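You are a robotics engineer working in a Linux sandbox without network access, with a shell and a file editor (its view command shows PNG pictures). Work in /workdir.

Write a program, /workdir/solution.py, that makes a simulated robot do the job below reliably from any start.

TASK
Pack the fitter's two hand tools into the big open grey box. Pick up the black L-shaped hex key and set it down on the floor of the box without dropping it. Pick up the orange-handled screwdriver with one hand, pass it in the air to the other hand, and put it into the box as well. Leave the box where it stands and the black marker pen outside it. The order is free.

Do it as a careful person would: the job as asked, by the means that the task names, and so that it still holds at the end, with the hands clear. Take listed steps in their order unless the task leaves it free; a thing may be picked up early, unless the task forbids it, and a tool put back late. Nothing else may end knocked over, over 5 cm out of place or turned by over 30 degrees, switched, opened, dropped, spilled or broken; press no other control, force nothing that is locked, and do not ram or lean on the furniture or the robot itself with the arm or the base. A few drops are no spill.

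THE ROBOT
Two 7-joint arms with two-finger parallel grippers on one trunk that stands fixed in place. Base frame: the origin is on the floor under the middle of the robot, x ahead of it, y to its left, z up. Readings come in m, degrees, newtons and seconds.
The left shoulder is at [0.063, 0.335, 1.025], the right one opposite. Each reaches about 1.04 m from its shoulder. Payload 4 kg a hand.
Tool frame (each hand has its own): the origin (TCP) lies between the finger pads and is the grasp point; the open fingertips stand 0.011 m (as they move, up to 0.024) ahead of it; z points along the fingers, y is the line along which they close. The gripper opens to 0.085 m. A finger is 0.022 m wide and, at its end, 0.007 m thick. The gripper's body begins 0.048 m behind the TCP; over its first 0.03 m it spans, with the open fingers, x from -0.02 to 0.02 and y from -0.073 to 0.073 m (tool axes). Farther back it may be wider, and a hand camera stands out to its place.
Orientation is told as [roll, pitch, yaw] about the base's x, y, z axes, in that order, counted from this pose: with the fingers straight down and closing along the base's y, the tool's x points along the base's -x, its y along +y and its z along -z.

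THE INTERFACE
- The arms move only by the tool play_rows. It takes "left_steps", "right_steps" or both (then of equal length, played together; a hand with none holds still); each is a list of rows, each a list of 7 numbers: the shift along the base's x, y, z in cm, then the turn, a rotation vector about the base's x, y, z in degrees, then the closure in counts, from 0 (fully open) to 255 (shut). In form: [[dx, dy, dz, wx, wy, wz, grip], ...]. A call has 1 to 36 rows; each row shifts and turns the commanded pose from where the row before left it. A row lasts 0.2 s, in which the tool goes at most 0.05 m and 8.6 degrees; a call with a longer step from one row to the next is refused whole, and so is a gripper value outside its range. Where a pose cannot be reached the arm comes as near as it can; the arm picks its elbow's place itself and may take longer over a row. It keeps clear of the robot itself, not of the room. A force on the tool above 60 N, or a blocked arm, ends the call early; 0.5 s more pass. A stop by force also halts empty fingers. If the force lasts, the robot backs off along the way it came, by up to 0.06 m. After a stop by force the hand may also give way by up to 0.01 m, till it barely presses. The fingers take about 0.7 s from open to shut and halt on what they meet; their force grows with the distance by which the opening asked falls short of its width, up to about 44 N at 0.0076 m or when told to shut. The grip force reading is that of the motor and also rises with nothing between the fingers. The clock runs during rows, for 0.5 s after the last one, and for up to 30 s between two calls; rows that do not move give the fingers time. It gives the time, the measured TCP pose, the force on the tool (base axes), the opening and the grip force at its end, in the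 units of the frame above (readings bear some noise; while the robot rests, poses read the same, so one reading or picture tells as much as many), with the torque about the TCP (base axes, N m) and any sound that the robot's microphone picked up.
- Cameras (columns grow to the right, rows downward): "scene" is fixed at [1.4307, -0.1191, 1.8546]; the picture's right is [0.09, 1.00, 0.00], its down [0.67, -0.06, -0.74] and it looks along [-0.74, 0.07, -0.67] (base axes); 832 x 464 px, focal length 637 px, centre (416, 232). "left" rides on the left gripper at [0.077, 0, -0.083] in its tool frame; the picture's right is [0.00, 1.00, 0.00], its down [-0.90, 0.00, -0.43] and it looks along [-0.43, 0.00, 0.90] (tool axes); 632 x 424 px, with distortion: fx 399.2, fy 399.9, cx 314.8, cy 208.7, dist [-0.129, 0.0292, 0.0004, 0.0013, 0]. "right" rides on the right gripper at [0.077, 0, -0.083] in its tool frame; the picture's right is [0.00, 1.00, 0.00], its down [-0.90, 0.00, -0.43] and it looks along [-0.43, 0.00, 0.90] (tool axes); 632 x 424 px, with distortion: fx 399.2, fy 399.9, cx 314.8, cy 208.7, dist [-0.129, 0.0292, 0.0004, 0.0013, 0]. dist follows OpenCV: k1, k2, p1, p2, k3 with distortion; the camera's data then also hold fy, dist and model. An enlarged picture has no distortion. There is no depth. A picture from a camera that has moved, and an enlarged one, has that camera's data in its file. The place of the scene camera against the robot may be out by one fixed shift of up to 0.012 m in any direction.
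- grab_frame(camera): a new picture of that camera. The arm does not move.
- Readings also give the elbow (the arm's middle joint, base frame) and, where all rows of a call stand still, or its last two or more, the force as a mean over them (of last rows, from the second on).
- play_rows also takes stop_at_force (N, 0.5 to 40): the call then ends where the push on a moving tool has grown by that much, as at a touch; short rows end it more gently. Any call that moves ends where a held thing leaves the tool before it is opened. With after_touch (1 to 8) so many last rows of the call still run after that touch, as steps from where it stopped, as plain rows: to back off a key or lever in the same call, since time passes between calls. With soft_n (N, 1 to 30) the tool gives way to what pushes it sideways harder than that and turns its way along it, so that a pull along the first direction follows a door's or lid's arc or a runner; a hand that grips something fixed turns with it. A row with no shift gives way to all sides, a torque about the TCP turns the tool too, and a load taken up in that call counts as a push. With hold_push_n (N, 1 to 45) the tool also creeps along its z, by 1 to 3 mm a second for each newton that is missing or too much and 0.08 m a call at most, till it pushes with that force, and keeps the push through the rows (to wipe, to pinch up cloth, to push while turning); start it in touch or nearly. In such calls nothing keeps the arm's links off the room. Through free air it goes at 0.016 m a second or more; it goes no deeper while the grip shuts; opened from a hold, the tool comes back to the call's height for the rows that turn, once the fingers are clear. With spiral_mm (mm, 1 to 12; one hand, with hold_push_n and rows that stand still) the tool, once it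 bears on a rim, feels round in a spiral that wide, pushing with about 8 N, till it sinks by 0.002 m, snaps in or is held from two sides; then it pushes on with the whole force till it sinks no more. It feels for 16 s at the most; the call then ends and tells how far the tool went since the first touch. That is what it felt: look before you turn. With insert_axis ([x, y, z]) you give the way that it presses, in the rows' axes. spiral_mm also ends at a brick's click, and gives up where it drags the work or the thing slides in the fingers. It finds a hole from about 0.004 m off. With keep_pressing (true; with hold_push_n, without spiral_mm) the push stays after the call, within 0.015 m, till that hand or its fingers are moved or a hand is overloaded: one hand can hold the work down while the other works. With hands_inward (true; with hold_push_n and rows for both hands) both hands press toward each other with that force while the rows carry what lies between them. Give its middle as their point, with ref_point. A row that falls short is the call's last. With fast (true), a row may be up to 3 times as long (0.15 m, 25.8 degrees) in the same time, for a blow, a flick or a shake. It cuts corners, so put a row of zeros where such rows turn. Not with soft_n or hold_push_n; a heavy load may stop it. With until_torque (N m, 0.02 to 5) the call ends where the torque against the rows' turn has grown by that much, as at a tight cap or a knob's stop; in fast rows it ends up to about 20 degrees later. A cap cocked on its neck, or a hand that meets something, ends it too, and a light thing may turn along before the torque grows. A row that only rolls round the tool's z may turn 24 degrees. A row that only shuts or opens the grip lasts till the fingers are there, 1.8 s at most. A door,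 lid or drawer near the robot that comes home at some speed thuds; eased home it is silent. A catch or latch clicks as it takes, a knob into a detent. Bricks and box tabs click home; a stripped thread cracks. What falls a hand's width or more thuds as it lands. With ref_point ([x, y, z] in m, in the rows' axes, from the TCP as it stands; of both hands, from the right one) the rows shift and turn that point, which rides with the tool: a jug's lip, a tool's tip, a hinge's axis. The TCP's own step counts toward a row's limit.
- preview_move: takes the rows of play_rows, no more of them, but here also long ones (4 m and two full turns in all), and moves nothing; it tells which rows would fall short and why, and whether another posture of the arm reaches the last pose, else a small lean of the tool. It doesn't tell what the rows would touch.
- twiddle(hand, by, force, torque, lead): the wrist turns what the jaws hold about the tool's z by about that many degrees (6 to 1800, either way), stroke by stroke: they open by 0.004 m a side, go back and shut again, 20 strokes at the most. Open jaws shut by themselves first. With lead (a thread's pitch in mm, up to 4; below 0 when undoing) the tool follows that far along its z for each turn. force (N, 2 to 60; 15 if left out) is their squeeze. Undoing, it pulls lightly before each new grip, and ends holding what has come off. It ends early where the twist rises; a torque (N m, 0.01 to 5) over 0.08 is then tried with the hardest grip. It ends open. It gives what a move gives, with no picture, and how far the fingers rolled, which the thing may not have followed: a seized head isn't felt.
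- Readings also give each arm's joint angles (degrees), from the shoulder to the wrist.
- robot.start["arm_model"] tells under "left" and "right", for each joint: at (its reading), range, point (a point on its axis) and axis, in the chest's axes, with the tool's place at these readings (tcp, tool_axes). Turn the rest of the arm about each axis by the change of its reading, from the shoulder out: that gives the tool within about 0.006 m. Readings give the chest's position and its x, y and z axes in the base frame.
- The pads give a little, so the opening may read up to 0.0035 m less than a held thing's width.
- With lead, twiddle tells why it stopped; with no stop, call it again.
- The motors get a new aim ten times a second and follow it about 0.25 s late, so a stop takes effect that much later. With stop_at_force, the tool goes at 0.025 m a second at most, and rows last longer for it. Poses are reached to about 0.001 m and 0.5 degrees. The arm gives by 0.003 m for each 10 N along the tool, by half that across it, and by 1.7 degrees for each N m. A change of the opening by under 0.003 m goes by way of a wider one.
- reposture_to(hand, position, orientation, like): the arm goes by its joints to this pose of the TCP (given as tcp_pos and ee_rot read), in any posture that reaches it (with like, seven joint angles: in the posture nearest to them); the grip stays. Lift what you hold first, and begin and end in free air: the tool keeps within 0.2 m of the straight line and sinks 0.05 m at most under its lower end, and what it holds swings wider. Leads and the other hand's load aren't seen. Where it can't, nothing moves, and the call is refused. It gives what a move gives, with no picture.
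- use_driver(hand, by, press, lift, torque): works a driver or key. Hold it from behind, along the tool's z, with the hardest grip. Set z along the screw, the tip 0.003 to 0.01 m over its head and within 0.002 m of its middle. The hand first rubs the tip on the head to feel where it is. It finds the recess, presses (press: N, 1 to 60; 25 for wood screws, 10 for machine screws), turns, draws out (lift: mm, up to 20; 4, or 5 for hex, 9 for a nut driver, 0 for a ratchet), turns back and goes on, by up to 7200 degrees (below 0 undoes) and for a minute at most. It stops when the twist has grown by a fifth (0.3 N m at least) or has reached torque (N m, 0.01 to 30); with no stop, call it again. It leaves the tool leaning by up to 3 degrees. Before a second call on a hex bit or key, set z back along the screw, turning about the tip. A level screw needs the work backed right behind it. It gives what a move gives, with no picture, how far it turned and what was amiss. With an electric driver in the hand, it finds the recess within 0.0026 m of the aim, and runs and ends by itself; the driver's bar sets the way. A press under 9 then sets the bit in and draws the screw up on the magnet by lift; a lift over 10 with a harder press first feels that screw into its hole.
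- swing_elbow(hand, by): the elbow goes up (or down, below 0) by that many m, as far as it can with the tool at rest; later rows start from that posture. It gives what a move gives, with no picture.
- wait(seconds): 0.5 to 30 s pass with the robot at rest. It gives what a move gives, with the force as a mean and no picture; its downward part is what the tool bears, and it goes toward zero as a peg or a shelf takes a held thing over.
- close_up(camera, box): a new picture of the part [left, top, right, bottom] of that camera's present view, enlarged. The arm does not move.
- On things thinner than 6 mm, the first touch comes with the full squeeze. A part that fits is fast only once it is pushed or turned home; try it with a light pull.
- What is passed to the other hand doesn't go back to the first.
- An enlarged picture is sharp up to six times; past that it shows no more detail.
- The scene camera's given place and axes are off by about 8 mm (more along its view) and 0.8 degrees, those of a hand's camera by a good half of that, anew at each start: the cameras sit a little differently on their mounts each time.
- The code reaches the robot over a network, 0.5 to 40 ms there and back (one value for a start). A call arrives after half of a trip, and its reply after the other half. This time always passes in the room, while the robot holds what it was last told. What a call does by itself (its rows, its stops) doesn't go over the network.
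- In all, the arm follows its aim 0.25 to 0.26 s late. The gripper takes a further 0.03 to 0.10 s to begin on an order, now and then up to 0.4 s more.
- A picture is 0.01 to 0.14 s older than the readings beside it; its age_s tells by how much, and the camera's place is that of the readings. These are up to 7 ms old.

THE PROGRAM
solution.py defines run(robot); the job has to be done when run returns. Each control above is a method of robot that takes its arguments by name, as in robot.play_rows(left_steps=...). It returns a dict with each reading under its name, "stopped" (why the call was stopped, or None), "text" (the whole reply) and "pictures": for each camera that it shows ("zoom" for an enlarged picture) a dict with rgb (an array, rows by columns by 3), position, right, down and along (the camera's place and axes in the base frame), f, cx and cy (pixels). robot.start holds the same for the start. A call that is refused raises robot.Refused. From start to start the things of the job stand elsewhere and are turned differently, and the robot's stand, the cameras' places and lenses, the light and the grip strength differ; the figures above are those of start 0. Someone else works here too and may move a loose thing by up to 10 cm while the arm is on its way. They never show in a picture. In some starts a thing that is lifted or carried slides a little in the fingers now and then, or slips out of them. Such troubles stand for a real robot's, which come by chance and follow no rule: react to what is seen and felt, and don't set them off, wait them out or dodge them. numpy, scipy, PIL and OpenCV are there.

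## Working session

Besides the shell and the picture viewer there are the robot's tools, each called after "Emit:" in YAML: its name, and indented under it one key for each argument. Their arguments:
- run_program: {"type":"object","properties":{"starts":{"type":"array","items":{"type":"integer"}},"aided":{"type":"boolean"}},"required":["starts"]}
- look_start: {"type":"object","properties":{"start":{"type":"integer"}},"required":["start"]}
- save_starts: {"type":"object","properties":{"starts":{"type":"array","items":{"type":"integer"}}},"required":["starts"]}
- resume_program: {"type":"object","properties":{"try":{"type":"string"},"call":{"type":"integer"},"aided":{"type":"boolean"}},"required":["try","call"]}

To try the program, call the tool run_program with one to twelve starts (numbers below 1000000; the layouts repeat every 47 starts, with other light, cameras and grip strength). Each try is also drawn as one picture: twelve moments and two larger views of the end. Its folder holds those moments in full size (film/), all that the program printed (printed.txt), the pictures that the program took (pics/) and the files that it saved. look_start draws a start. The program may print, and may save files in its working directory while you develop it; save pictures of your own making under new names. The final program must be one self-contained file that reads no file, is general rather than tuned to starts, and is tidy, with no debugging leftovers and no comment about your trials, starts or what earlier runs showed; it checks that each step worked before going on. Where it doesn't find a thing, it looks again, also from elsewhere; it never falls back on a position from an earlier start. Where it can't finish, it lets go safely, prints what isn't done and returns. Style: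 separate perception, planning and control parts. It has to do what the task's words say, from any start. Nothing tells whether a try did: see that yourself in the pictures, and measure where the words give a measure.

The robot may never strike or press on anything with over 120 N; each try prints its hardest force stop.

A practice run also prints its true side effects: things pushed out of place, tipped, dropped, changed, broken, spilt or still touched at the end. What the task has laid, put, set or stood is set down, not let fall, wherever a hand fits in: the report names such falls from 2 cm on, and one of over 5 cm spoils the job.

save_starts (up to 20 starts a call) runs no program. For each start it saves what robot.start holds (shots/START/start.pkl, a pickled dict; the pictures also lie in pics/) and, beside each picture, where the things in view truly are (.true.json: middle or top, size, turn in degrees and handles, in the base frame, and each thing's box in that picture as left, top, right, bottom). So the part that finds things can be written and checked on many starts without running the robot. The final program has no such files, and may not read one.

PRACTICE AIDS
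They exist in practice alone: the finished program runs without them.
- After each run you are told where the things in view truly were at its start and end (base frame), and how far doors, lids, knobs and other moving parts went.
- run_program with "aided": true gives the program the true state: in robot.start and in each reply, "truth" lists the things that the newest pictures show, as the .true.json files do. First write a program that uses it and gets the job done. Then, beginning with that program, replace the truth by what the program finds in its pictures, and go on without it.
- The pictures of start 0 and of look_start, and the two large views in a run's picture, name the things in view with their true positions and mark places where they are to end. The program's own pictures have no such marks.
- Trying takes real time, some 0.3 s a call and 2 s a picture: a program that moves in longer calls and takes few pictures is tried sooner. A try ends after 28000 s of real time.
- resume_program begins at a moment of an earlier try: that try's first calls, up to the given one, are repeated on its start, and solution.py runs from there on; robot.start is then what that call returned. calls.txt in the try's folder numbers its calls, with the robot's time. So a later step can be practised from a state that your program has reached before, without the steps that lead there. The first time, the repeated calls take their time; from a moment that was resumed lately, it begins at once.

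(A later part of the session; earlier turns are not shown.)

```bash
cd /workdir && cat src/30_plan.py
```

```text
# =====================================================================================
# Planning
# =====================================================================================

WRIST_TO_TCP = 0.3095
WRIST_REACH = 0.7325
LEAST_ROOM = 0.003       # no plan passes closer to anything than this
STAND_OFF = 0.10         # a hand comes straight at a tool from this far away


class Setback(Exception):
    """A step didn't work. The job goes on from the state that the step left."""

    def __init__(self, what, weight=1):
        super().__init__(what)
        self.weight = weight


class Arm:
    """The kinematics of one arm, for stacks of postures. Plans keep the elbow up."""

    def __init__(self, start, hand):
        model = start["arm_model"][hand]
        chest = Pose(np.array(start["chest position"]), np.transpose(start["chest axes"]))
        self.hand, self.at, self.limits = hand, np.radians(model["at"]), np.radians(model["range"])
        self.points, self.axes = chest.out(np.array(model["point"])), unit(model["axis"]) @ chest.R.T
        self.tool = chest @ Pose(np.array(model["tcp"]), np.transpose(model["tool_axes"]))
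        self.shoulder = np.r_[self.points[0, :2], self.points[1, 2]]
        self.tried = []  # goals that the hand was sent to; a second try had better differ from them

    def forward(self, q):
        """The tool's poses, and the points and axes of the joints."""
        link, points, axes = Pose.turned(UP, np.zeros(len(q))), [], []
        for point, axis, angle in zip(self.points, self.axes, (q - self.at).T):
            points.append(link.R @ point + link.p)
            axes.append(link.R @ axis)
            R = link.R @ turn(np.outer(angle, axis))
            link = Pose(points[-1] - R @ point, R)
        return link @ self.tool, np.stack(points, axis=1), np.stack(axes, axis=1)

    def links(self, q):
        """Spheres along the upper arm and the forearm."""
        points = self.forward(q)[1]
        centres = np.concatenate([np.linspace(points[:, a], points[:, a + 2], 12, axis=1) for a in (1, 3)], axis=1)
        return np.pad(centres, ((0, 0), (0, 0), (0, 1)), constant_values=0.05)

    def to_wrist(self, poses):
        return poses.p - WRIST_TO_TCP * poses.R[..., 2] - self.shoulder

    def reaches(self, poses, but_for=0.0):
        return np.linalg.norm(self.to_wrist(poses), axis=-1) < WRIST_REACH + but_for

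    def sameness(self, poses):
        """A cost for each pose, for being like the goals that were tried before."""
        ways = (poses.way_to(goal) for goal in self.tried)
        return sum(np.exp(-np.linalg.norm(shift, axis=1) / 0.03 - np.linalg.norm(rotvec, axis=1) / 0.6)
                   for shift, rotvec in ways)

    def pull_into_reach(self, poses):
        """The level shifts toward the shoulder that bring the poses just within reach."""
        wrist = self.to_wrist(poses)
        level = np.sqrt(np.maximum((WRIST_REACH - 1e-4) ** 2 - wrist[:, 2:] ** 2, 0))
        wrist[:, 2] = 0
        return np.minimum(level - np.linalg.norm(wrist, axis=1, keepdims=True), 0) * unit(wrist)

    def rough_posture(self, poses):
        """The postures that would reach the poses if the links had no sideways offsets."""
        wrist = self.to_wrist(poses)
        upper, fore = np.linalg.norm(np.diff(self.points[1::2], axis=0), axis=1)
        span = np.clip(np.linalg.norm(wrist, axis=1), 0.2, upper + fore - 0.002)
        bend = np.arccos((span ** 2 - upper ** 2 - fore ** 2) / (2 * upper * fore))
        q = np.zeros((len(wrist), 7))
        ahead = np.cross(self.axes[1], UP)
        q[:, 0] = self.at[0] + self.axes[0, 2] * (np.arctan2(wrist[:, 1], wrist[:, 0]) - np.arctan2(ahead[1], ahead[0]))
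        q[:, 1] = np.arccos(unit(wrist)[:, 2]) - np.arctan2(fore * np.sin(bend), upper + fore * np.cos(bend))
        q[:, 3] = bend
        straight, _, axes = self.forward(q)
        fingers, forearm = poses.R[..., 2], straight.R[..., 2]
        q[:, 4] = angle_about(axes[:, 4], axes[:, 5], np.cross(forearm, fingers))
        q[:, 5] = np.arccos(np.clip(np.sum(forearm * fingers, axis=1), -1, 1))
        return q

    def solve(self, poses):
        """The postures for the poses and a cost for nearness to the limits, infinite past them."""
        q, moving = self.rough_posture(poses), [0, 1, 3, 4, 5]
        for _ in range(5):
            tool, points, axes = self.forward(q)
            miss = np.c_[poses.p - tool.p, poses.R[..., 2] - tool.R[..., 2]]
            slopes = np.concatenate([np.cross(axes, tool.p[:, None] - points),
                                     np.cross(axes, tool.R[:, None, :, 2])], axis=2)[:, moving]
            normal = slopes @ np.swapaxes(slopes, 1, 2) + 1e-5 * np.eye(5)
            q[:, moving] += np.clip(np.linalg.solve(normal, slopes @ miss[..., None])[..., 0], -0.3, 0.3)
        q[:, 6] = angle_about(axes[:, 6], tool.R[..., 0], poses.R[..., 0])
        margin = np.degrees(np.minimum(q - self.limits[:, 0], self.limits[:, 1] - q)) - (4, 4, 4, 6, 4, 4, 6)
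        strain = np.sum(np.clip(1 - margin / (20, 20, 20, 30, 20, 20, 20), 0, 1) ** 2, axis=1)
        strain += 2 * np.maximum(np.abs(q[:, 4]) - 1, 0) ** 2 + 4 * np.maximum(0.5 - q[:, 5], 0) ** 2  # the wrist may flip
        return q, np.where((margin.min(axis=1) > 0) & (np.abs(miss).max(axis=1) < 0.001), strain, np.inf)


def angle_about(axis, start, end):
    """The angle from start, which is square to the axis, round that axis to end."""
    return np.arctan2(np.sum(np.cross(start, end) * axis, axis=-1), np.sum(start * end, axis=-1))


class Room:
    """All that an arm has to keep clear of, but for the ground."""

    def __init__(self, bench, box, obstacles=()):
        self.bench, self.box, self.obstacles = bench, box, list(obstacles)
        self.groups = []
        for spheres in self.obstacles:
            sizes = np.round(spheres[:, 3], 2)
            self.groups += [(cKDTree(spheres[sizes == size, :3]), spheres[sizes == size, 3]) for size in set(sizes)]

    def including(self, *obstacles):
        return Room(self.bench, self.box, self.obstacles + list(obstacles))

    def gaps(self, spheres, far=0.05):
        """The gap between each sphere and the nearest thing; gaps wider than `far` aren't exact."""
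        points, radii = spheres[..., :3], spheres[..., 3]
        above = points[..., 2] - BOX_RIM_Z
        if self.box is None:
            gaps = np.maximum(above, WORK_LOW[0] - points[..., 0]) - radii
        else:
            inner = BOX_RIM_IN + np.minimum(above, 0)[..., None] / BOX_HEIGHT * (BOX_RIM_IN - BOX_FLOOR)
            outer = BOX_RIM_OUT - np.interp(above, (-0.08, -0.06), (BOX_LIP, 0))[..., None]
            wall = np.maximum(box_distance(self.box, points, outer), -box_distance(self.box, points, inner))
            gaps = np.where(above > 0, np.hypot(np.maximum(wall, 0), above), wall)
            gaps = np.minimum(gaps, self.bench.distance(points)) - radii
        for tree, sizes in self.groups:
            span = (far + sizes.max() + radii)[..., None]
            near = np.all((points > tree.mins - span) & (points < tree.maxes + span), axis=-1)
            distance, nearest = tree.query(points[near])
            gaps[near] = np.minimum(gaps[near], distance - sizes[nearest] - radii[near])
        return gaps

    def clearance(self, arm, q, body):
        """The least gap in each posture, for the arm's links and the body that rides on its tool."""
        return self.gaps(np.concatenate([placed(arm.forward(q)[0], body), arm.links(q)], axis=1)).min(axis=1)

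    def risk(self, points):
        """From 0 to 1, how badly placed a thing would be that fell from there."""
        aside = self.bench.distance(points * (1, 1, 0) + BENCH_Z * UP)
        risk = np.clip(1 - np.minimum(aside / 0.04, (points[..., 0] - self.bench.front) / 0.09), 0, 1)
        return risk * (box_distance(self.box, points, BOX_FLOOR) > 0)


def crowding(clearance, wanted):
    """The cost of passing closer to things than wanted."""
    return np.where(clearance < LEAST_ROOM, np.inf, wanted / np.clip(clearance, LEAST_ROOM, wanted) - 1)


def cheapest(bounds, true_cost, patience=400):
    """The index with the lowest true cost, and that cost, given a lower bound for each."""
    best, lowest = None, np.inf
    for index in np.argsort(bounds)[:patience]:
        if not bounds[index] < lowest - 0.05:
            break
        cost = true_cost(index)
        if cost < lowest:
            best, lowest = index, cost
    return best, lowest


@dataclass
class Approach:
    """A straight way of a hand from an entry to a goal."""
    hand: str
    posture: np.ndarray  # at the entry
    entry: Pose
    goal: Pose
    cost: float

    def moved(self, by):
        return Approach(self.hand, self.posture, by @ self.entry, by @ self.goal, self.cost)

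    def short_of_goal(self, distance):
        return self.goal.shifted(distance * unit(self.entry.p - self.goal.p))


class Approaches:
    """Many straight ways for one hand, each with a lower bound of its cost; infinite if that is over `most`."""

    def __init__(self, arm, room, goals, backs, costs, body, wanted, most=np.inf):
        self.arm, self.room, self.body, self.wanted = arm, room, body, wanted
        self.goals, self.backs, self.entries = goals, backs, goals.shifted(backs)
        self.costs = np.where(arm.reaches(goals) & arm.reaches(self.entries), costs + arm.sameness(goals), np.inf)
        self.bounds, self.postures = np.zeros(len(costs)), np.zeros((2, len(costs), 7))
        for sample in (body[body[:, 3] > 0.03][::2], body[::19]):
            live = self.costs + self.bounds < most
            gaps = room.gaps(placed(goals[live], sample), wanted).min(axis=1)
            self.bounds[live] = np.maximum(self.bounds[live], crowding(gaps, wanted))
        for postures, poses in zip(self.postures, (self.entries, goals)):
            live = self.costs + self.bounds < most
            if live.any():
                postures[live], strain = arm.solve(poses[live])
                self.costs[live] += strain / 2
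        self.bounds = np.where(self.costs + self.bounds < most, self.costs + self.bounds, np.inf)

    def cost(self, i):
        shares = np.linspace(0, 1, 2 + int(np.linalg.norm(self.backs[i]) / 0.02))
        body = placed(self.goals[i].shifted(np.outer(shares, self.backs[i])), self.body)
        links = self.arm.links(self.postures[:, i])
        clearance = min(self.room.gaps(body, self.wanted).min(), self.room.gaps(links, self.wanted).min() - 0.01)
        return self.costs[i] + crowding(clearance, self.wanted)

    def take(self, i, cost):
        return Approach(self.arm.hand, self.postures[0, i], self.entries[i], self.goals[i], cost)


# ---------------------------------------------------------------- moving through free air

def eased(points, lengths):
    """Points, one a row, along a line of stretches that take so many rows; ends and bends are rounded."""
    marks = np.r_[0, np.cumsum(lengths + 1e-6)]
    times = np.linspace(0, marks[-1], int(marks[-1]) + 2)
    even = np.transpose([np.interp(times, marks, values) for values in np.transpose(points)])
    return ndimage.uniform_filter1d(np.pad(even, ((1, 1), (0, 0)), "edge"), 3, axis=0, mode="nearest")


def joint_path(arm, postures):
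    """The postures, one a row, along straight lines in joint space."""
    fine = np.concatenate([np.linspace(a, b, 12) for a, b in zip(postures, postures[1:])])
    poses = arm.forward(fine)[0]
    shift, rotvec = poses[:-1].way_to(poses[1:])
    return eased(fine, np.maximum(np.linalg.norm(shift, axis=1) / 0.035, np.linalg.norm(rotvec, axis=1) / 0.125))


def tightness(arm, room, path, body, ends=(0, -1)):
    """A cost for how much closer a path passes to things than it has to, given the room at its ends."""
    poses = arm.forward(path)[0]
    above = (placed(poses, body) @ (0, 0, 1, -1)).min(axis=1) - BENCH_Z
    clearance = np.minimum(room.clearance(arm, path, body), above)
    gone = np.cumsum(np.linalg.norm(np.diff(poses.p, axis=0, prepend=poses.p[:1]), axis=1))
    wanted = np.min([clearance[end] + 0.1 * np.abs(gone - gone[end]) for end in ends], axis=0)
    lack = np.max(np.minimum(wanted, 0.035) - clearance)
    return 40 * lack if lack < 0.004 or clearance.min() > 0.012 else np.inf


def ways_up(arm, room, posture, body):
    """For each of some heights, the posture up there that is reached best from the given one."""
    end, vias = arm.forward(posture[None])[0][0], []
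    inward = np.arctan2(*(arm.shoulder - end.p)[1::-1])
    aside, side = combinations((0.04, 0.1), np.radians(np.arange(0, 360, 45)))
    aside, side = np.r_[0, aside], np.r_[0, side]
    for height in (0.95, 1.03, 1.09, 1.18, 1.28):
        if height > end.p[2]:
            q, strain = arm.solve(end.shifted((height - end.p[2]) * UP + aside[:, None] * heading(inward + side)))
            costs = 2 * aside + 0.3 * strain
            best, _ = cheapest(costs, lambda i: costs[i] + tightness(arm, room, np.linspace(posture, q[i], 12), body, (0,)))
            vias += [] if best is None else [q[best]]
    return vias


def plan_route(arm, room, start, goal, body, load=None):
    """The postures, one a row, on a clear way between two of them. `load` is a held thing's middle."""
    detours = [[[]] + [[via] for via in ways_up(arm, room, end, body)] for end in (start, goal)]
    paths, efforts = [joint_path(arm, [start, *up, *down, goal]) for up, down in product(*detours)], []
    for path in paths:
        poses = arm.forward(path)[0]
        risk = 0 if load is None else room.risk(poses.out(load[None])[1:, 0])
        efforts.append(np.sum(np.linalg.norm(np.diff(poses.p, axis=0), axis=1) * (1 + 2 * risk) + 0.005))
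    best, _ = cheapest(efforts, lambda i: efforts[i] + tightness(arm, room, paths[i], body))
    if best is None:
        raise Setback(f"no clear way for the {arm.hand} arm")
    return paths[best]


def legs_of(path):
    """A path cut into legs in each of which the arm's links roll only a little.

    The robot would rather swing its elbow than roll its forearm; between legs that can be put right.
    """
    rolled = np.cumsum(np.max(np.abs(np.diff(path, axis=0, prepend=path[:1]))[:, [2, 4]] * (0.6, 1), axis=1))
    count = 1 + int(rolled[-1] / 0.7)
    return [leg for leg in np.split(path, np.searchsorted(rolled, rolled[-1] * np.arange(1, count) / count)) if len(leg)]


def plan_pose(arm, room, now, poses, costs, body):
    """The posture for the best of these poses in free air."""
    q, strain = arm.solve(poses)
    costs = costs + strain + 0.1 * np.abs(q - now).max(axis=1)
    best, _ = cheapest(costs, lambda i: costs[i] + crowding(room.clearance(arm, q[i:i + 1], body)[0] - 0.015, 0.03))
    if best is None:
        raise Setback(f"no free place for the {arm.hand} hand")
    return q[best]


def plan_look(arm, room, now, target, distance, body, spin=np.pi):
    """A posture whose camera looks at the target, as nearly from above as the arm can."""
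    tilt, side, twist, nearer = combinations(np.radians(range(0, 50, 7)), np.radians((0, -50, 50)),
                                             np.radians(range(-180, 180, 45)), (1, 0.85))
    outward = np.arctan2(*(target - arm.shoulder)[1::-1])
    along = unit(np.tan(tilt)[:, None] * heading(outward + side) - UP)
    down = unit(np.cross(along, heading(spin + twist + np.pi / 2)))
    camera = Pose(target - (distance * nearer)[:, None] * along, np.stack([np.cross(down, along), down, along], -1))
    costs = 3 * tilt + 0.1 * np.abs(side) + 0.7 * np.abs(twist) + 5 * (1 - nearer)
    return plan_pose(arm, room, now, camera @ Pose(CAMERA_IN_TOOL, CAMERA_AXES_IN_TOOL).inverse(), costs, body)


def resting_poses(arm):
    """Upright poses well above the bench on the arm's own side."""
    yaw = np.radians(np.arange(-180, 180, 30))
    return Pose.flat(0.42 + 0 * yaw, np.copysign(0.5, arm.shoulder[1]), 1.12, yaw) @ Pose(np.zeros(3), TOOL_DOWN)
```

```bash
cd /workdir && cat src/32_grasp.py src/40_control.py
```

```text
# ---------------------------------------------------------------- picking, passing, putting down

@dataclass
class Grip:
    """How a hand holds a tool: at which spot, and the tool's pose in the hand's frame."""
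    shape: Shape
    spot: Spot
    pose: Pose

    @property
    def spheres(self):
        return placed(self.pose, self.shape.spheres)

    @property
    def body(self):
        return np.r_[hand_spheres(self.spot.width), self.spheres]


def finger_room(hands, spheres, gap):
    """The least gap between the spheres and the hand, for each of the hand's poses."""
    low, high = np.swapaxes(hand_blocks(gap), 0, 1)
    points = hands.inverse().out(spheres[:, :3])[:, :, None]
    outside = np.maximum(np.maximum(low - points, points - high), 0)
    return (np.linalg.norm(outside, axis=-1) - spheres[:, 3:]).min(axis=(1, 2))


def grasps_at(shape, spot, lying, rolls, slack=0.0):
    """The hand's poses on a spot of a tool that lies there, with the lowest fingertip on the ground.

    Returns the poses and their costs; these are infinite where the bite falls short by over `slack`.
    """
    flip, pitch, roll = combinations((1, -1), np.radians((0, -12, 12, -24, 24, -34, 34, -44, 44)), np.radians(rolls))
    rod = unit(lying.R @ spot.rod * (1, 1, 0))
    upright = Pose.turned(UP, np.arctan2(flip * rod[1], flip * rod[0])).R @ TOOL_DOWN
    R = turn(np.outer(roll, rod)) @ upright @ turn(np.outer(pitch, (0, 1, 0)))
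    sideways, downward = R[:, 2, 0], R[:, 2, 2]
    height = shape.height + lying.R[2] @ (spot.point - shape.middle)
    lowest = (R[:, 2] @ hand_spheres(spot.opening)[:, :3].T).min(axis=1)
    chord = np.minimum(height / np.maximum(np.abs(sideways), 1e-6), 0.022)
    x = -np.sign(sideways) * (0.022 - chord) / 2
    z = (height + lowest - sideways * x) / downward
    hands = Pose(lying.out(np.array(spot.point)) - rotate(R, np.c_[x, 0 * x, z]), R)
    lack = spot.bite - (tip_reach(spot.opening) - z)
    costs = spot.cost + 3 * pitch ** 2 + 6 * roll ** 2 + 300 * np.maximum(lack, 0)
    costs += crowding(finger_room(hands, placed(lying, shape.spheres), spot.opening), 0.006)
    return hands, np.where(lack < slack, costs, np.inf)


def grip_from(shape, spot, hand, lying):
    """The grip that a hand gets which has touched the ground at this pose, has risen and has shut."""
    pose = hand.shifted(tip_growth(spot) * UP).inverse() @ lying
    return Grip(shape, spot, upright_in_hand(pose) if shape is DRIVER else pose)


def tip_growth(spot):
    """How far the fingertips swing forward as they shut on a spot."""
    return tip_reach(spot.width) - tip_reach(spot.opening)


def upright_in_hand(pose):
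    """The round screwdriver's pose in a hand, rolled so that its z points back toward the wrist."""
    axis = pose.R[:, 0]
    across = unit(np.cross(axis, UP))
    return Pose(pose.p, np.c_[axis, across, np.cross(axis, across)])


def plan_pick(arms, room, shape, lying, then):
    """The best way to take a tool: the approach and the spot, or None.

    then(arm, grip, most) gives the cost of going on with a grip; above `most` it needn't be exact.
    """
    best, lowest = None, np.inf
    for spot, arm in product(sorted(shape.spots, key=lambda spot: spot.cost), arms):
        if lowest < spot.cost + 0.05:
            break
        hands, costs = grasps_at(shape, spot, lying, shape.rolls)
        body = hand_spheres(spot.opening)
        ways = Approaches(arm, room, hands, -STAND_OFF * hands.R[..., 2], costs, body, 0.016, lowest)
        for i in np.argsort(ways.bounds):
            total = ways.cost(i) if ways.bounds[i] < lowest - 0.05 else np.inf
            if total < lowest:
                total += then(arm, grip_from(shape, spot, hands[i], lying), lowest - total)
            if total < lowest:
                best, lowest = (ways.take(i, total), spot), total
    return best


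def ways_out(room, shape, lying):
    """The level shifts that take a tool that is hemmed in into the open, and their costs."""
    spheres = placed(lying, shape.spheres)
    sides, lengths = combinations(np.radians(np.arange(0, 360, 20)), (0.05, 0.09))
    shifts = lengths[:, None] * heading(sides)
    paths = np.linspace(0, np.pad(shifts, ((0, 0), (0, 1))), 10, axis=1)
    gaps = np.minimum(room.gaps(spheres + paths[:, :, None]), 0.05)
    least = gaps.min(axis=2)
    freedom = (least + np.average(gaps, axis=2, weights=spheres[:, 3])) / 2
    useful = (least.min(axis=1) > np.minimum(least[:, 0] - 0.003, 0.02)) & (freedom[:, -1] > freedom[:, 0] + 0.006)
    useful &= lying.out(shape.middle)[0] + shifts[:, 0] > room.bench.front + 0.04
    return shifts[useful], (4 * lengths + 40 * (0.05 - freedom[:, -1]))[useful]


def sliding_holds(shape, lying, shifts):
    """Yields the fingers' gap, poses of the hand, the index of the shift that each is for, and their costs.

    The flat key is pressed down with shut fingers; the round screwdriver is pinched, if only lightly.
    """
    if shape is KEY:
        tops = lying.out(shape.spheres[::2, :3]) + KEY_RADIUS * UP
        which, top, flip, lean = combinations(range(len(shifts)), range(len(tops)), (0, np.pi), np.radians((15, 30, 45)))
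        ahead = unit(shifts[which])
        upright = Pose.turned(UP, np.arctan2(ahead[:, 1], ahead[:, 0]) + flip).R @ TOOL_DOWN
        R = turn(lean[:, None] * np.cross(UP, ahead)) @ upright
        edge = np.c_[-0.011 * np.sign(R[:, 2, 0]), 0 * lean, np.full(len(R), tip_reach(0))]
        hands = Pose(tops[top] - rotate(R, edge) - 0.004 * ahead, R)
        yield 0, hands, which, lean ** 2 + 15 * np.linalg.norm(tops[top] - lying.out(shape.middle), axis=1)
    else:
        for spot in shape.spots:
            hands, costs = grasps_at(shape, spot, lying, shape.rolls, slack=0.007)
            hold, which = combinations(np.flatnonzero(np.isfinite(costs)), range(len(shifts)))
            yield spot.opening, hands[hold], which, costs[hold]


def plan_slide(arms, room, shape, lying):
    """The best way to slide a tool into the open: the approach, the fingers' gap and the shift; or None."""
    shifts, shift_costs = ways_out(room, shape, lying)
    best, lowest = None, np.inf
    for (gap, hands, which, costs), arm in product(sliding_holds(shape, lying, shifts) if len(shifts) else (), arms):
        backs, halves = -STAND_OFF * hands.R[..., 2], (costs + shift_costs[which]) / 2
        starts, ends = (Approaches(arm, room, poses, backs, halves, hand_spheres(gap), 0.016, lowest)
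                        for poses in (hands, hands.shifted(shifts[which])))
        index, total = cheapest(starts.bounds + ends.bounds, lambda i: starts.cost(i) + ends.cost(i))
        if total < lowest:
            best, lowest = (starts.take(index, total), gap, shifts[which[index]]), total
    return best


def plan_lift(arm, room, hand, grip):
    """The shift that takes a tool, just clear of the ground, up and away from things and edges."""
    slant, side = combinations((0, 0.25, 0.6, 1.1), np.radians(np.arange(0, 360, 45)))
    lifts = 0.07 * (UP + slant[:, None] * heading(side))
    bounds = 0.4 * slant + arm.solve(hand.shifted(lifts))[1]

    def cost(i):
        poses = hand.shifted(np.outer(np.linspace(0.15, 1, 7), lifts[i]))
        tight = np.clip(1 - room.gaps(placed(poses, grip.body), 0.015).min(axis=1) / 0.015, 0, None)
        middles = (poses @ grip.pose).out(grip.shape.middle[None])[:, 0]
        return bounds[i] + 4 * np.mean(tight ** 2) + room.risk(middles).mean()

    best, _ = cheapest(bounds, cost)
    return lifts[best or 0]


def landings(grip, ground):
    """The hand's poses that bring a held tool onto the ground with its middle over the origin, and their costs.

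    The tool lies flat or, so that a leaning hand can stay higher, touches the ground with one end.
    """
    roll, dip = combinations(np.radians((0, -10, 10, -20, 20, -28, 28, -35, 35, -43, 43)),
                             np.radians((0, -6, 6, -12, 12, -18, 18, -25, 25, -33, 33, -42, 42)))
    as_picked = Pose.turned((1, 0, 0), 0.0 if grip.pose.R[2, 2] < 0 else np.pi)
    tools = Pose.turned((0, 1, 0), dip) @ Pose.turned((1, 0, 0), roll) @ as_picked
    hands = tools @ grip.pose.inverse()
    middles = tools.out(np.array([grip.shape.middle, np.median(grip.shape.spheres[:, :3], axis=0)]))
    lowest = (placed(hands, grip.body) @ (0, 0, 1, -1)).min(axis=1)
    fall = middles[..., 2].max(axis=1) - lowest - grip.shape.height
    costs = 100 * fall + 8 * (fall > 0.016) + 2 * roll ** 2 + 0.5 * (dip != 0) + 2 * (1 + hands.R[:, 2, 2])
    hands = hands.shifted(np.c_[-middles[:, 0, :2], ground - lowest])
    kind, yaw = combinations(np.flatnonzero((fall < 0.042) & (hands.R[:, 2, 2] < -0.6)), np.radians(range(0, 360, 15)))
    return Pose.turned(UP, yaw) @ hands[kind], costs[kind]


def plan_put(arm, room, grip, places, costs, ground, rise, wanted, most=np.inf):
    """The best way to set a held tool down with its middle over one of the places, or None."""
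    hands, turn_costs = landings(grip, ground)
    turned, place = np.nonzero(arm.reaches(hands[:, None].shifted(places), but_for=0.025))
    order, best = np.argsort(turn_costs[turned] + costs[place]), None
    for batch in np.split(order, range(200, len(order), 800)):
        batch, slant = combinations(batch, (0, 0.3, 0.55))
        totals = turn_costs[turned[batch]] + costs[place[batch]] + 0.05 * slant
        if not len(batch) or most < 1.2 * totals[0] + (0.4 if best else 0):
            break
        goals = hands[turned[batch]].shifted(places[place[batch]])
        goals = goals.shifted(arm.pull_into_reach(goals))
        backs = rise * (UP + slant[:, None] * (goals.R[..., 2] / goals.R[:, 2:, 2] - UP))
        totals[(slant > 0) & (goals.R[:, 2, 2] < -0.99)] = np.inf
        ways = Approaches(arm, room, goals, backs, totals, grip.body, wanted, most)
        index, cost = cheapest(ways.bounds, ways.cost, 30)
        if cost < most:
            best, most = ways.take(index, cost), cost
    return best


def depth_to_spare(room, goal, grip):
    """How far below its goal a hand may feel for the ground without meeting anything else."""
    depths = np.arange(0.004, 0.025, 0.002)
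    clear = room.gaps(placed(goal.shifted(-np.outer(depths, UP)), hand_spheres(grip.spot.width))).min(axis=1) > LEAST_ROOM
    return depths[np.cumprod(clear[1:]).sum()]


def plan_packing(arm, room, grip, most=np.inf):
    """The best way to set a held tool down on the floor of the box, or None."""
    x, y = combinations(np.linspace(-0.125, 0.125, 11), np.linspace(-0.075, 0.075, 7))
    places = room.box.out(np.c_[x, y, 0 * x]) * (1, 1, 0)
    return plan_put(arm, room, grip, places, 20 * (x ** 2 + y ** 2), BOX_FLOOR_Z, BOX_HEIGHT + 0.026, 0.04, most)


def plan_relay(arm, other, room, grip):
    """The best way to set a held tool down on the bench within the other arm's reach, or None."""
    x, y = combinations(room.bench.front + np.arange(0.07, 0.3, 0.03), np.arange(-0.3, 0.3, 0.03))
    places = np.c_[x, y, 0 * x]
    stretch = np.linalg.norm(places[:, :2] - other.shoulder[:2], axis=1)
    fit = (room.risk(places) < 0.3) & (box_distance(room.box, places, BOX_RIM_OUT) > 0.06)
    costs = 8 * np.maximum(stretch - 0.6, 0)
    return plan_put(arm, room, grip, places[fit], costs[fit], BENCH_Z, 0.07, 0.07) if fit.any() else None


def taking_grips(given):
    """The grips, best first and with their costs, that the second hand can get on the screwdriver."""
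    lying, grips = Pose.flat(0, 0, 0, 0.0), []
    held_at = given.pose.into(0.5 * tip_reach(given.spot.width) * UP)[0]
    for spot in DRIVER.spots:
        if abs(spot.point[0] - held_at) > 0.042:
            hands, costs = grasps_at(DRIVER, spot, lying, (0,))
            grips += [(cost, grip_from(DRIVER, spot, hands[i], lying)) for i, cost in enumerate(costs)]
    return sorted(grips, key=lambda entry: entry[0])


def plan_meeting(giver, taker, room, now, given, taken):
    """Where the two hands meet in the air, a quarter turn apart round the screwdriver.

    Returns the giver's and the taker's approach, or None.
    """
    x, y, z, yaw, side, lean = combinations(
        room.bench.front + np.array([0.05, 0.11, 0.17]), np.arange(-0.3, 0.21, 0.06), (0.1, 0.15, 0.21, 0.27),
        np.radians(np.arange(0, 360, 20)), (1, -1), np.radians((45, 25, 65)))
    middles = np.c_[x, y, BENCH_Z + z]
    level = Pose.flat(*middles.T, yaw).nudged([*-DRIVER.middle, 0, 0, 0])
    giving = level @ Pose.turned((1, 0, 0), side * lean) @ given.pose.inverse()
    taking = level @ Pose.turned((1, 0, 0), side * (lean - np.pi / 2)) @ taken.pose.inverse()
    apart = (giver.to_wrist(giving) + giver.shoulder - taker.to_wrist(taking) - taker.shoulder) @ unit(giver.shoulder - taker.shoulder)
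    costs = 6 * z + 2 * room.risk(middles) + 2 * (lean - np.pi / 4) ** 2 + 3 * (0.44 - apart)
    costs += box_distance(room.box, middles, BOX_RIM_OUT) < 0.05
    costs[(apart < 0.15) | ~giver.reaches(giving) | ~taker.reaches(taking)] = np.inf
    pick = np.argsort(costs)[:2500]
    gives, takes = (Approaches(arm, room, poses[pick], -STAND_OFF * poses.R[pick, :, 2], costs[pick] / 2, body, 0.04)
                    for arm, poses, body in ((giver, giving, given.body), (taker, taking, hand_spheres(FULL_GAP))))
    travel = 0.25 * np.abs(gives.postures[1] - now).max(axis=1)

    def cost(i):
        own, far = (arm.links(ways.postures[1:, i])[0, :, :3] for arm, ways in ((giver, gives), (taker, takes)))
        return gives.cost(i) + takes.cost(i) + travel[i] + crowding(cKDTree(own).query(far)[0].min() - 0.13, 0.1)

    index, total = cheapest(gives.bounds + takes.bounds + travel, cost)
    return None if index is None else (gives.take(index, total), takes.take(index, total))


def plan_pass(giver, taker, room, now, given):
    """A grip with which the second hand can pack the screwdriver, and the hands' approaches; or None."""
    best, lowest = None, np.inf
    for total, taken in taking_grips(given):
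        packing = total < lowest - 0.05 and plan_packing(taker, room, taken, lowest - total + 0.4)
        meeting = packing and plan_meeting(giver, taker, room, now, given, taken)
        if meeting:
            total += max(packing.cost - 0.5, 0) + max(meeting[0].cost - 1.5, 0)
            if total < lowest:
                best, lowest = (taken, *meeting), total
    return best
# =====================================================================================
# Control
# =====================================================================================

CLOSURES = (255, 245, 235, 225, 215, 200, 180, 150, 120, 90, 60, 30, 0)
GAPS = (0.0, 0.0023, 0.0063, 0.0105, 0.0134, 0.0182, 0.0255, 0.0352, 0.0451, 0.0555, 0.0652, 0.0754, 0.085)
ROWS_PER_CALL = 36


class Controls:
    """The robot's moves and cameras, with its newest readings."""

    def __init__(self, robot):
        self.robot, self.now = robot, dict(robot.start)
        self.closure = dict.fromkeys(HANDS, 0)
        self.mounts = {}
        self.open_views = {hand: [self.view_in(robot.start, hand)] for hand in HANDS}

    def call(self, name, **arguments):
        try:
            reply = getattr(self.robot, name)(**arguments)
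        except self.robot.Refused as refusal:
            raise Setback(f"the robot refused a call: {refusal}") from refusal
        self.now.update(reply)
        return reply

    def pose(self, hand):
        R = Rotation.from_euler("xyz", self.now[f"{hand}_ee_rot"], degrees=True).as_matrix() @ TOOL_DOWN
        return Pose(np.array(self.now[f"{hand}_tcp_pos"]), R)

    def posture(self, hand):
        return np.radians(self.now[f"{hand}_joint angles"])

    def gap(self, hand):
        return self.now[f"{hand}_finger_gap"]

    # ------------------------------------------------------------ cameras

    def view_in(self, reply, camera):
        if camera == "scene":
            return View(reply["pictures"][camera], camera)
        mount = self.mounts.get(camera, np.zeros(6))
        return View(reply["pictures"][camera], camera, mount, self.pose(camera), self.gap(camera))

    def look(self, camera):
        view = self.view_in(self.call("grab_frame", camera=camera), camera)
        if camera in HANDS:
            other = other_hand(camera)
            view.hide(self.pose(other), hand_blocks(self.gap(other)))
            if self.closure[camera] == 0 and (len(self.open_views[camera]) < 6 or camera not in self.mounts):
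                self.open_views[camera].append(view)
                self.calibrate(camera)
        return view

    def calibrate(self, hand):
        """Corrects the hand's camera, and its first views, by where its fingers appear in them."""
        mount = calibrate_mount(self.open_views[hand])
        if mount is not None:
            self.mounts[hand] = mount
            for view in self.open_views[hand]:
                view.pose = view.given.nudged(mount)

    # ------------------------------------------------------------ moves

    def play(self, hand, poses, **options):
        """Takes the tool through the poses, one a row. Returns why it was stopped, or None."""
        start = self.pose(hand)
        shift, rotvec = Pose(np.r_[[start.p], poses.p[:-1]], np.r_[[start.R], poses.R[:-1]]).way_to(poses)
        rows = np.c_[100 * shift, np.degrees(rotvec), np.full(len(shift), self.closure[hand])]
        for first in range(0, len(rows), ROWS_PER_CALL):
            steps = {f"{hand}_steps": rows[first:first + ROWS_PER_CALL].tolist()}
            if self.call("play_rows", **steps, **options)["stopped"]:
                return self.now["stopped"]
        return None

    def straight(self, hand, goal, step=0.02, **options):
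        """Moves on a straight line, by at most `step` a row."""
        start = self.pose(hand)
        shift, rotvec = start.way_to(goal)
        rows = max(np.linalg.norm(shift) / step, np.linalg.norm(rotvec) / 0.08)
        shares = eased(np.array([[0.0], [1.0]]), np.array([rows]))[1:]
        return self.play(hand, Pose(start.p + shares * shift, turn(shares * rotvec) @ start.R), **options)

    def miss(self, hand, goal):
        """How far the tool is from a pose; a turn counts as it moves a point 0.1 m away."""
        shift, rotvec = self.pose(hand).way_to(goal)
        return np.linalg.norm(shift) + 0.1 * np.linalg.norm(rotvec)

    def raise_elbow(self, hand, height):
        rise = float(height - self.now[f"{hand}_elbow"][2])
        if rise > 0.01:
            self.call("swing_elbow", hand=hand, by=rise)

    def set_gap(self, hand, gap):
        """Opens or shuts the fingers to that gap; at zero they squeeze as hard as they can."""
        closure = int(round(np.interp(gap, GAPS, CLOSURES)))
        if closure != self.closure[hand]:
            self.closure[hand] = closure
            self.call("play_rows", **{f"{hand}_steps": [[0, 0, 0, 0, 0, 0, closure]]})

    def shut_on(self, hand, width):
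        """Shuts the fingers. Returns whether they hold something about that wide."""
        self.set_gap(hand, 0)
        return 0.4 * width < self.gap(hand) < width + 0.008

    def come_to(self, hand, goal):
        """Moves slowly on a straight line and stops at any touch. Returns whether it got there."""
        return not self.straight(hand, goal, stop_at_force=5) and self.miss(hand, goal) < 0.006

    def feel_down(self, hand, goal, beyond):
        """Creeps to the goal and at most so far below it. Returns whether it touched something."""
        return self.straight(hand, goal.shifted(-beyond * UP), 0.0012, stop_at_force=3) is not None

    def bear_down(self, hand, force):
        """From a touch, goes on a millimetre at a time till the tool pushes down that hard."""
        rows = [[0, 0, sink, 0, 0, 0, self.closure[hand]] for sink in (-0.1, 0, 0, 0, 0)]
        for _ in range(5):
            self.call("play_rows", **{f"{hand}_steps": rows})
            if self.now[f"{hand}_wrist_force"][2] > force:
                break
```

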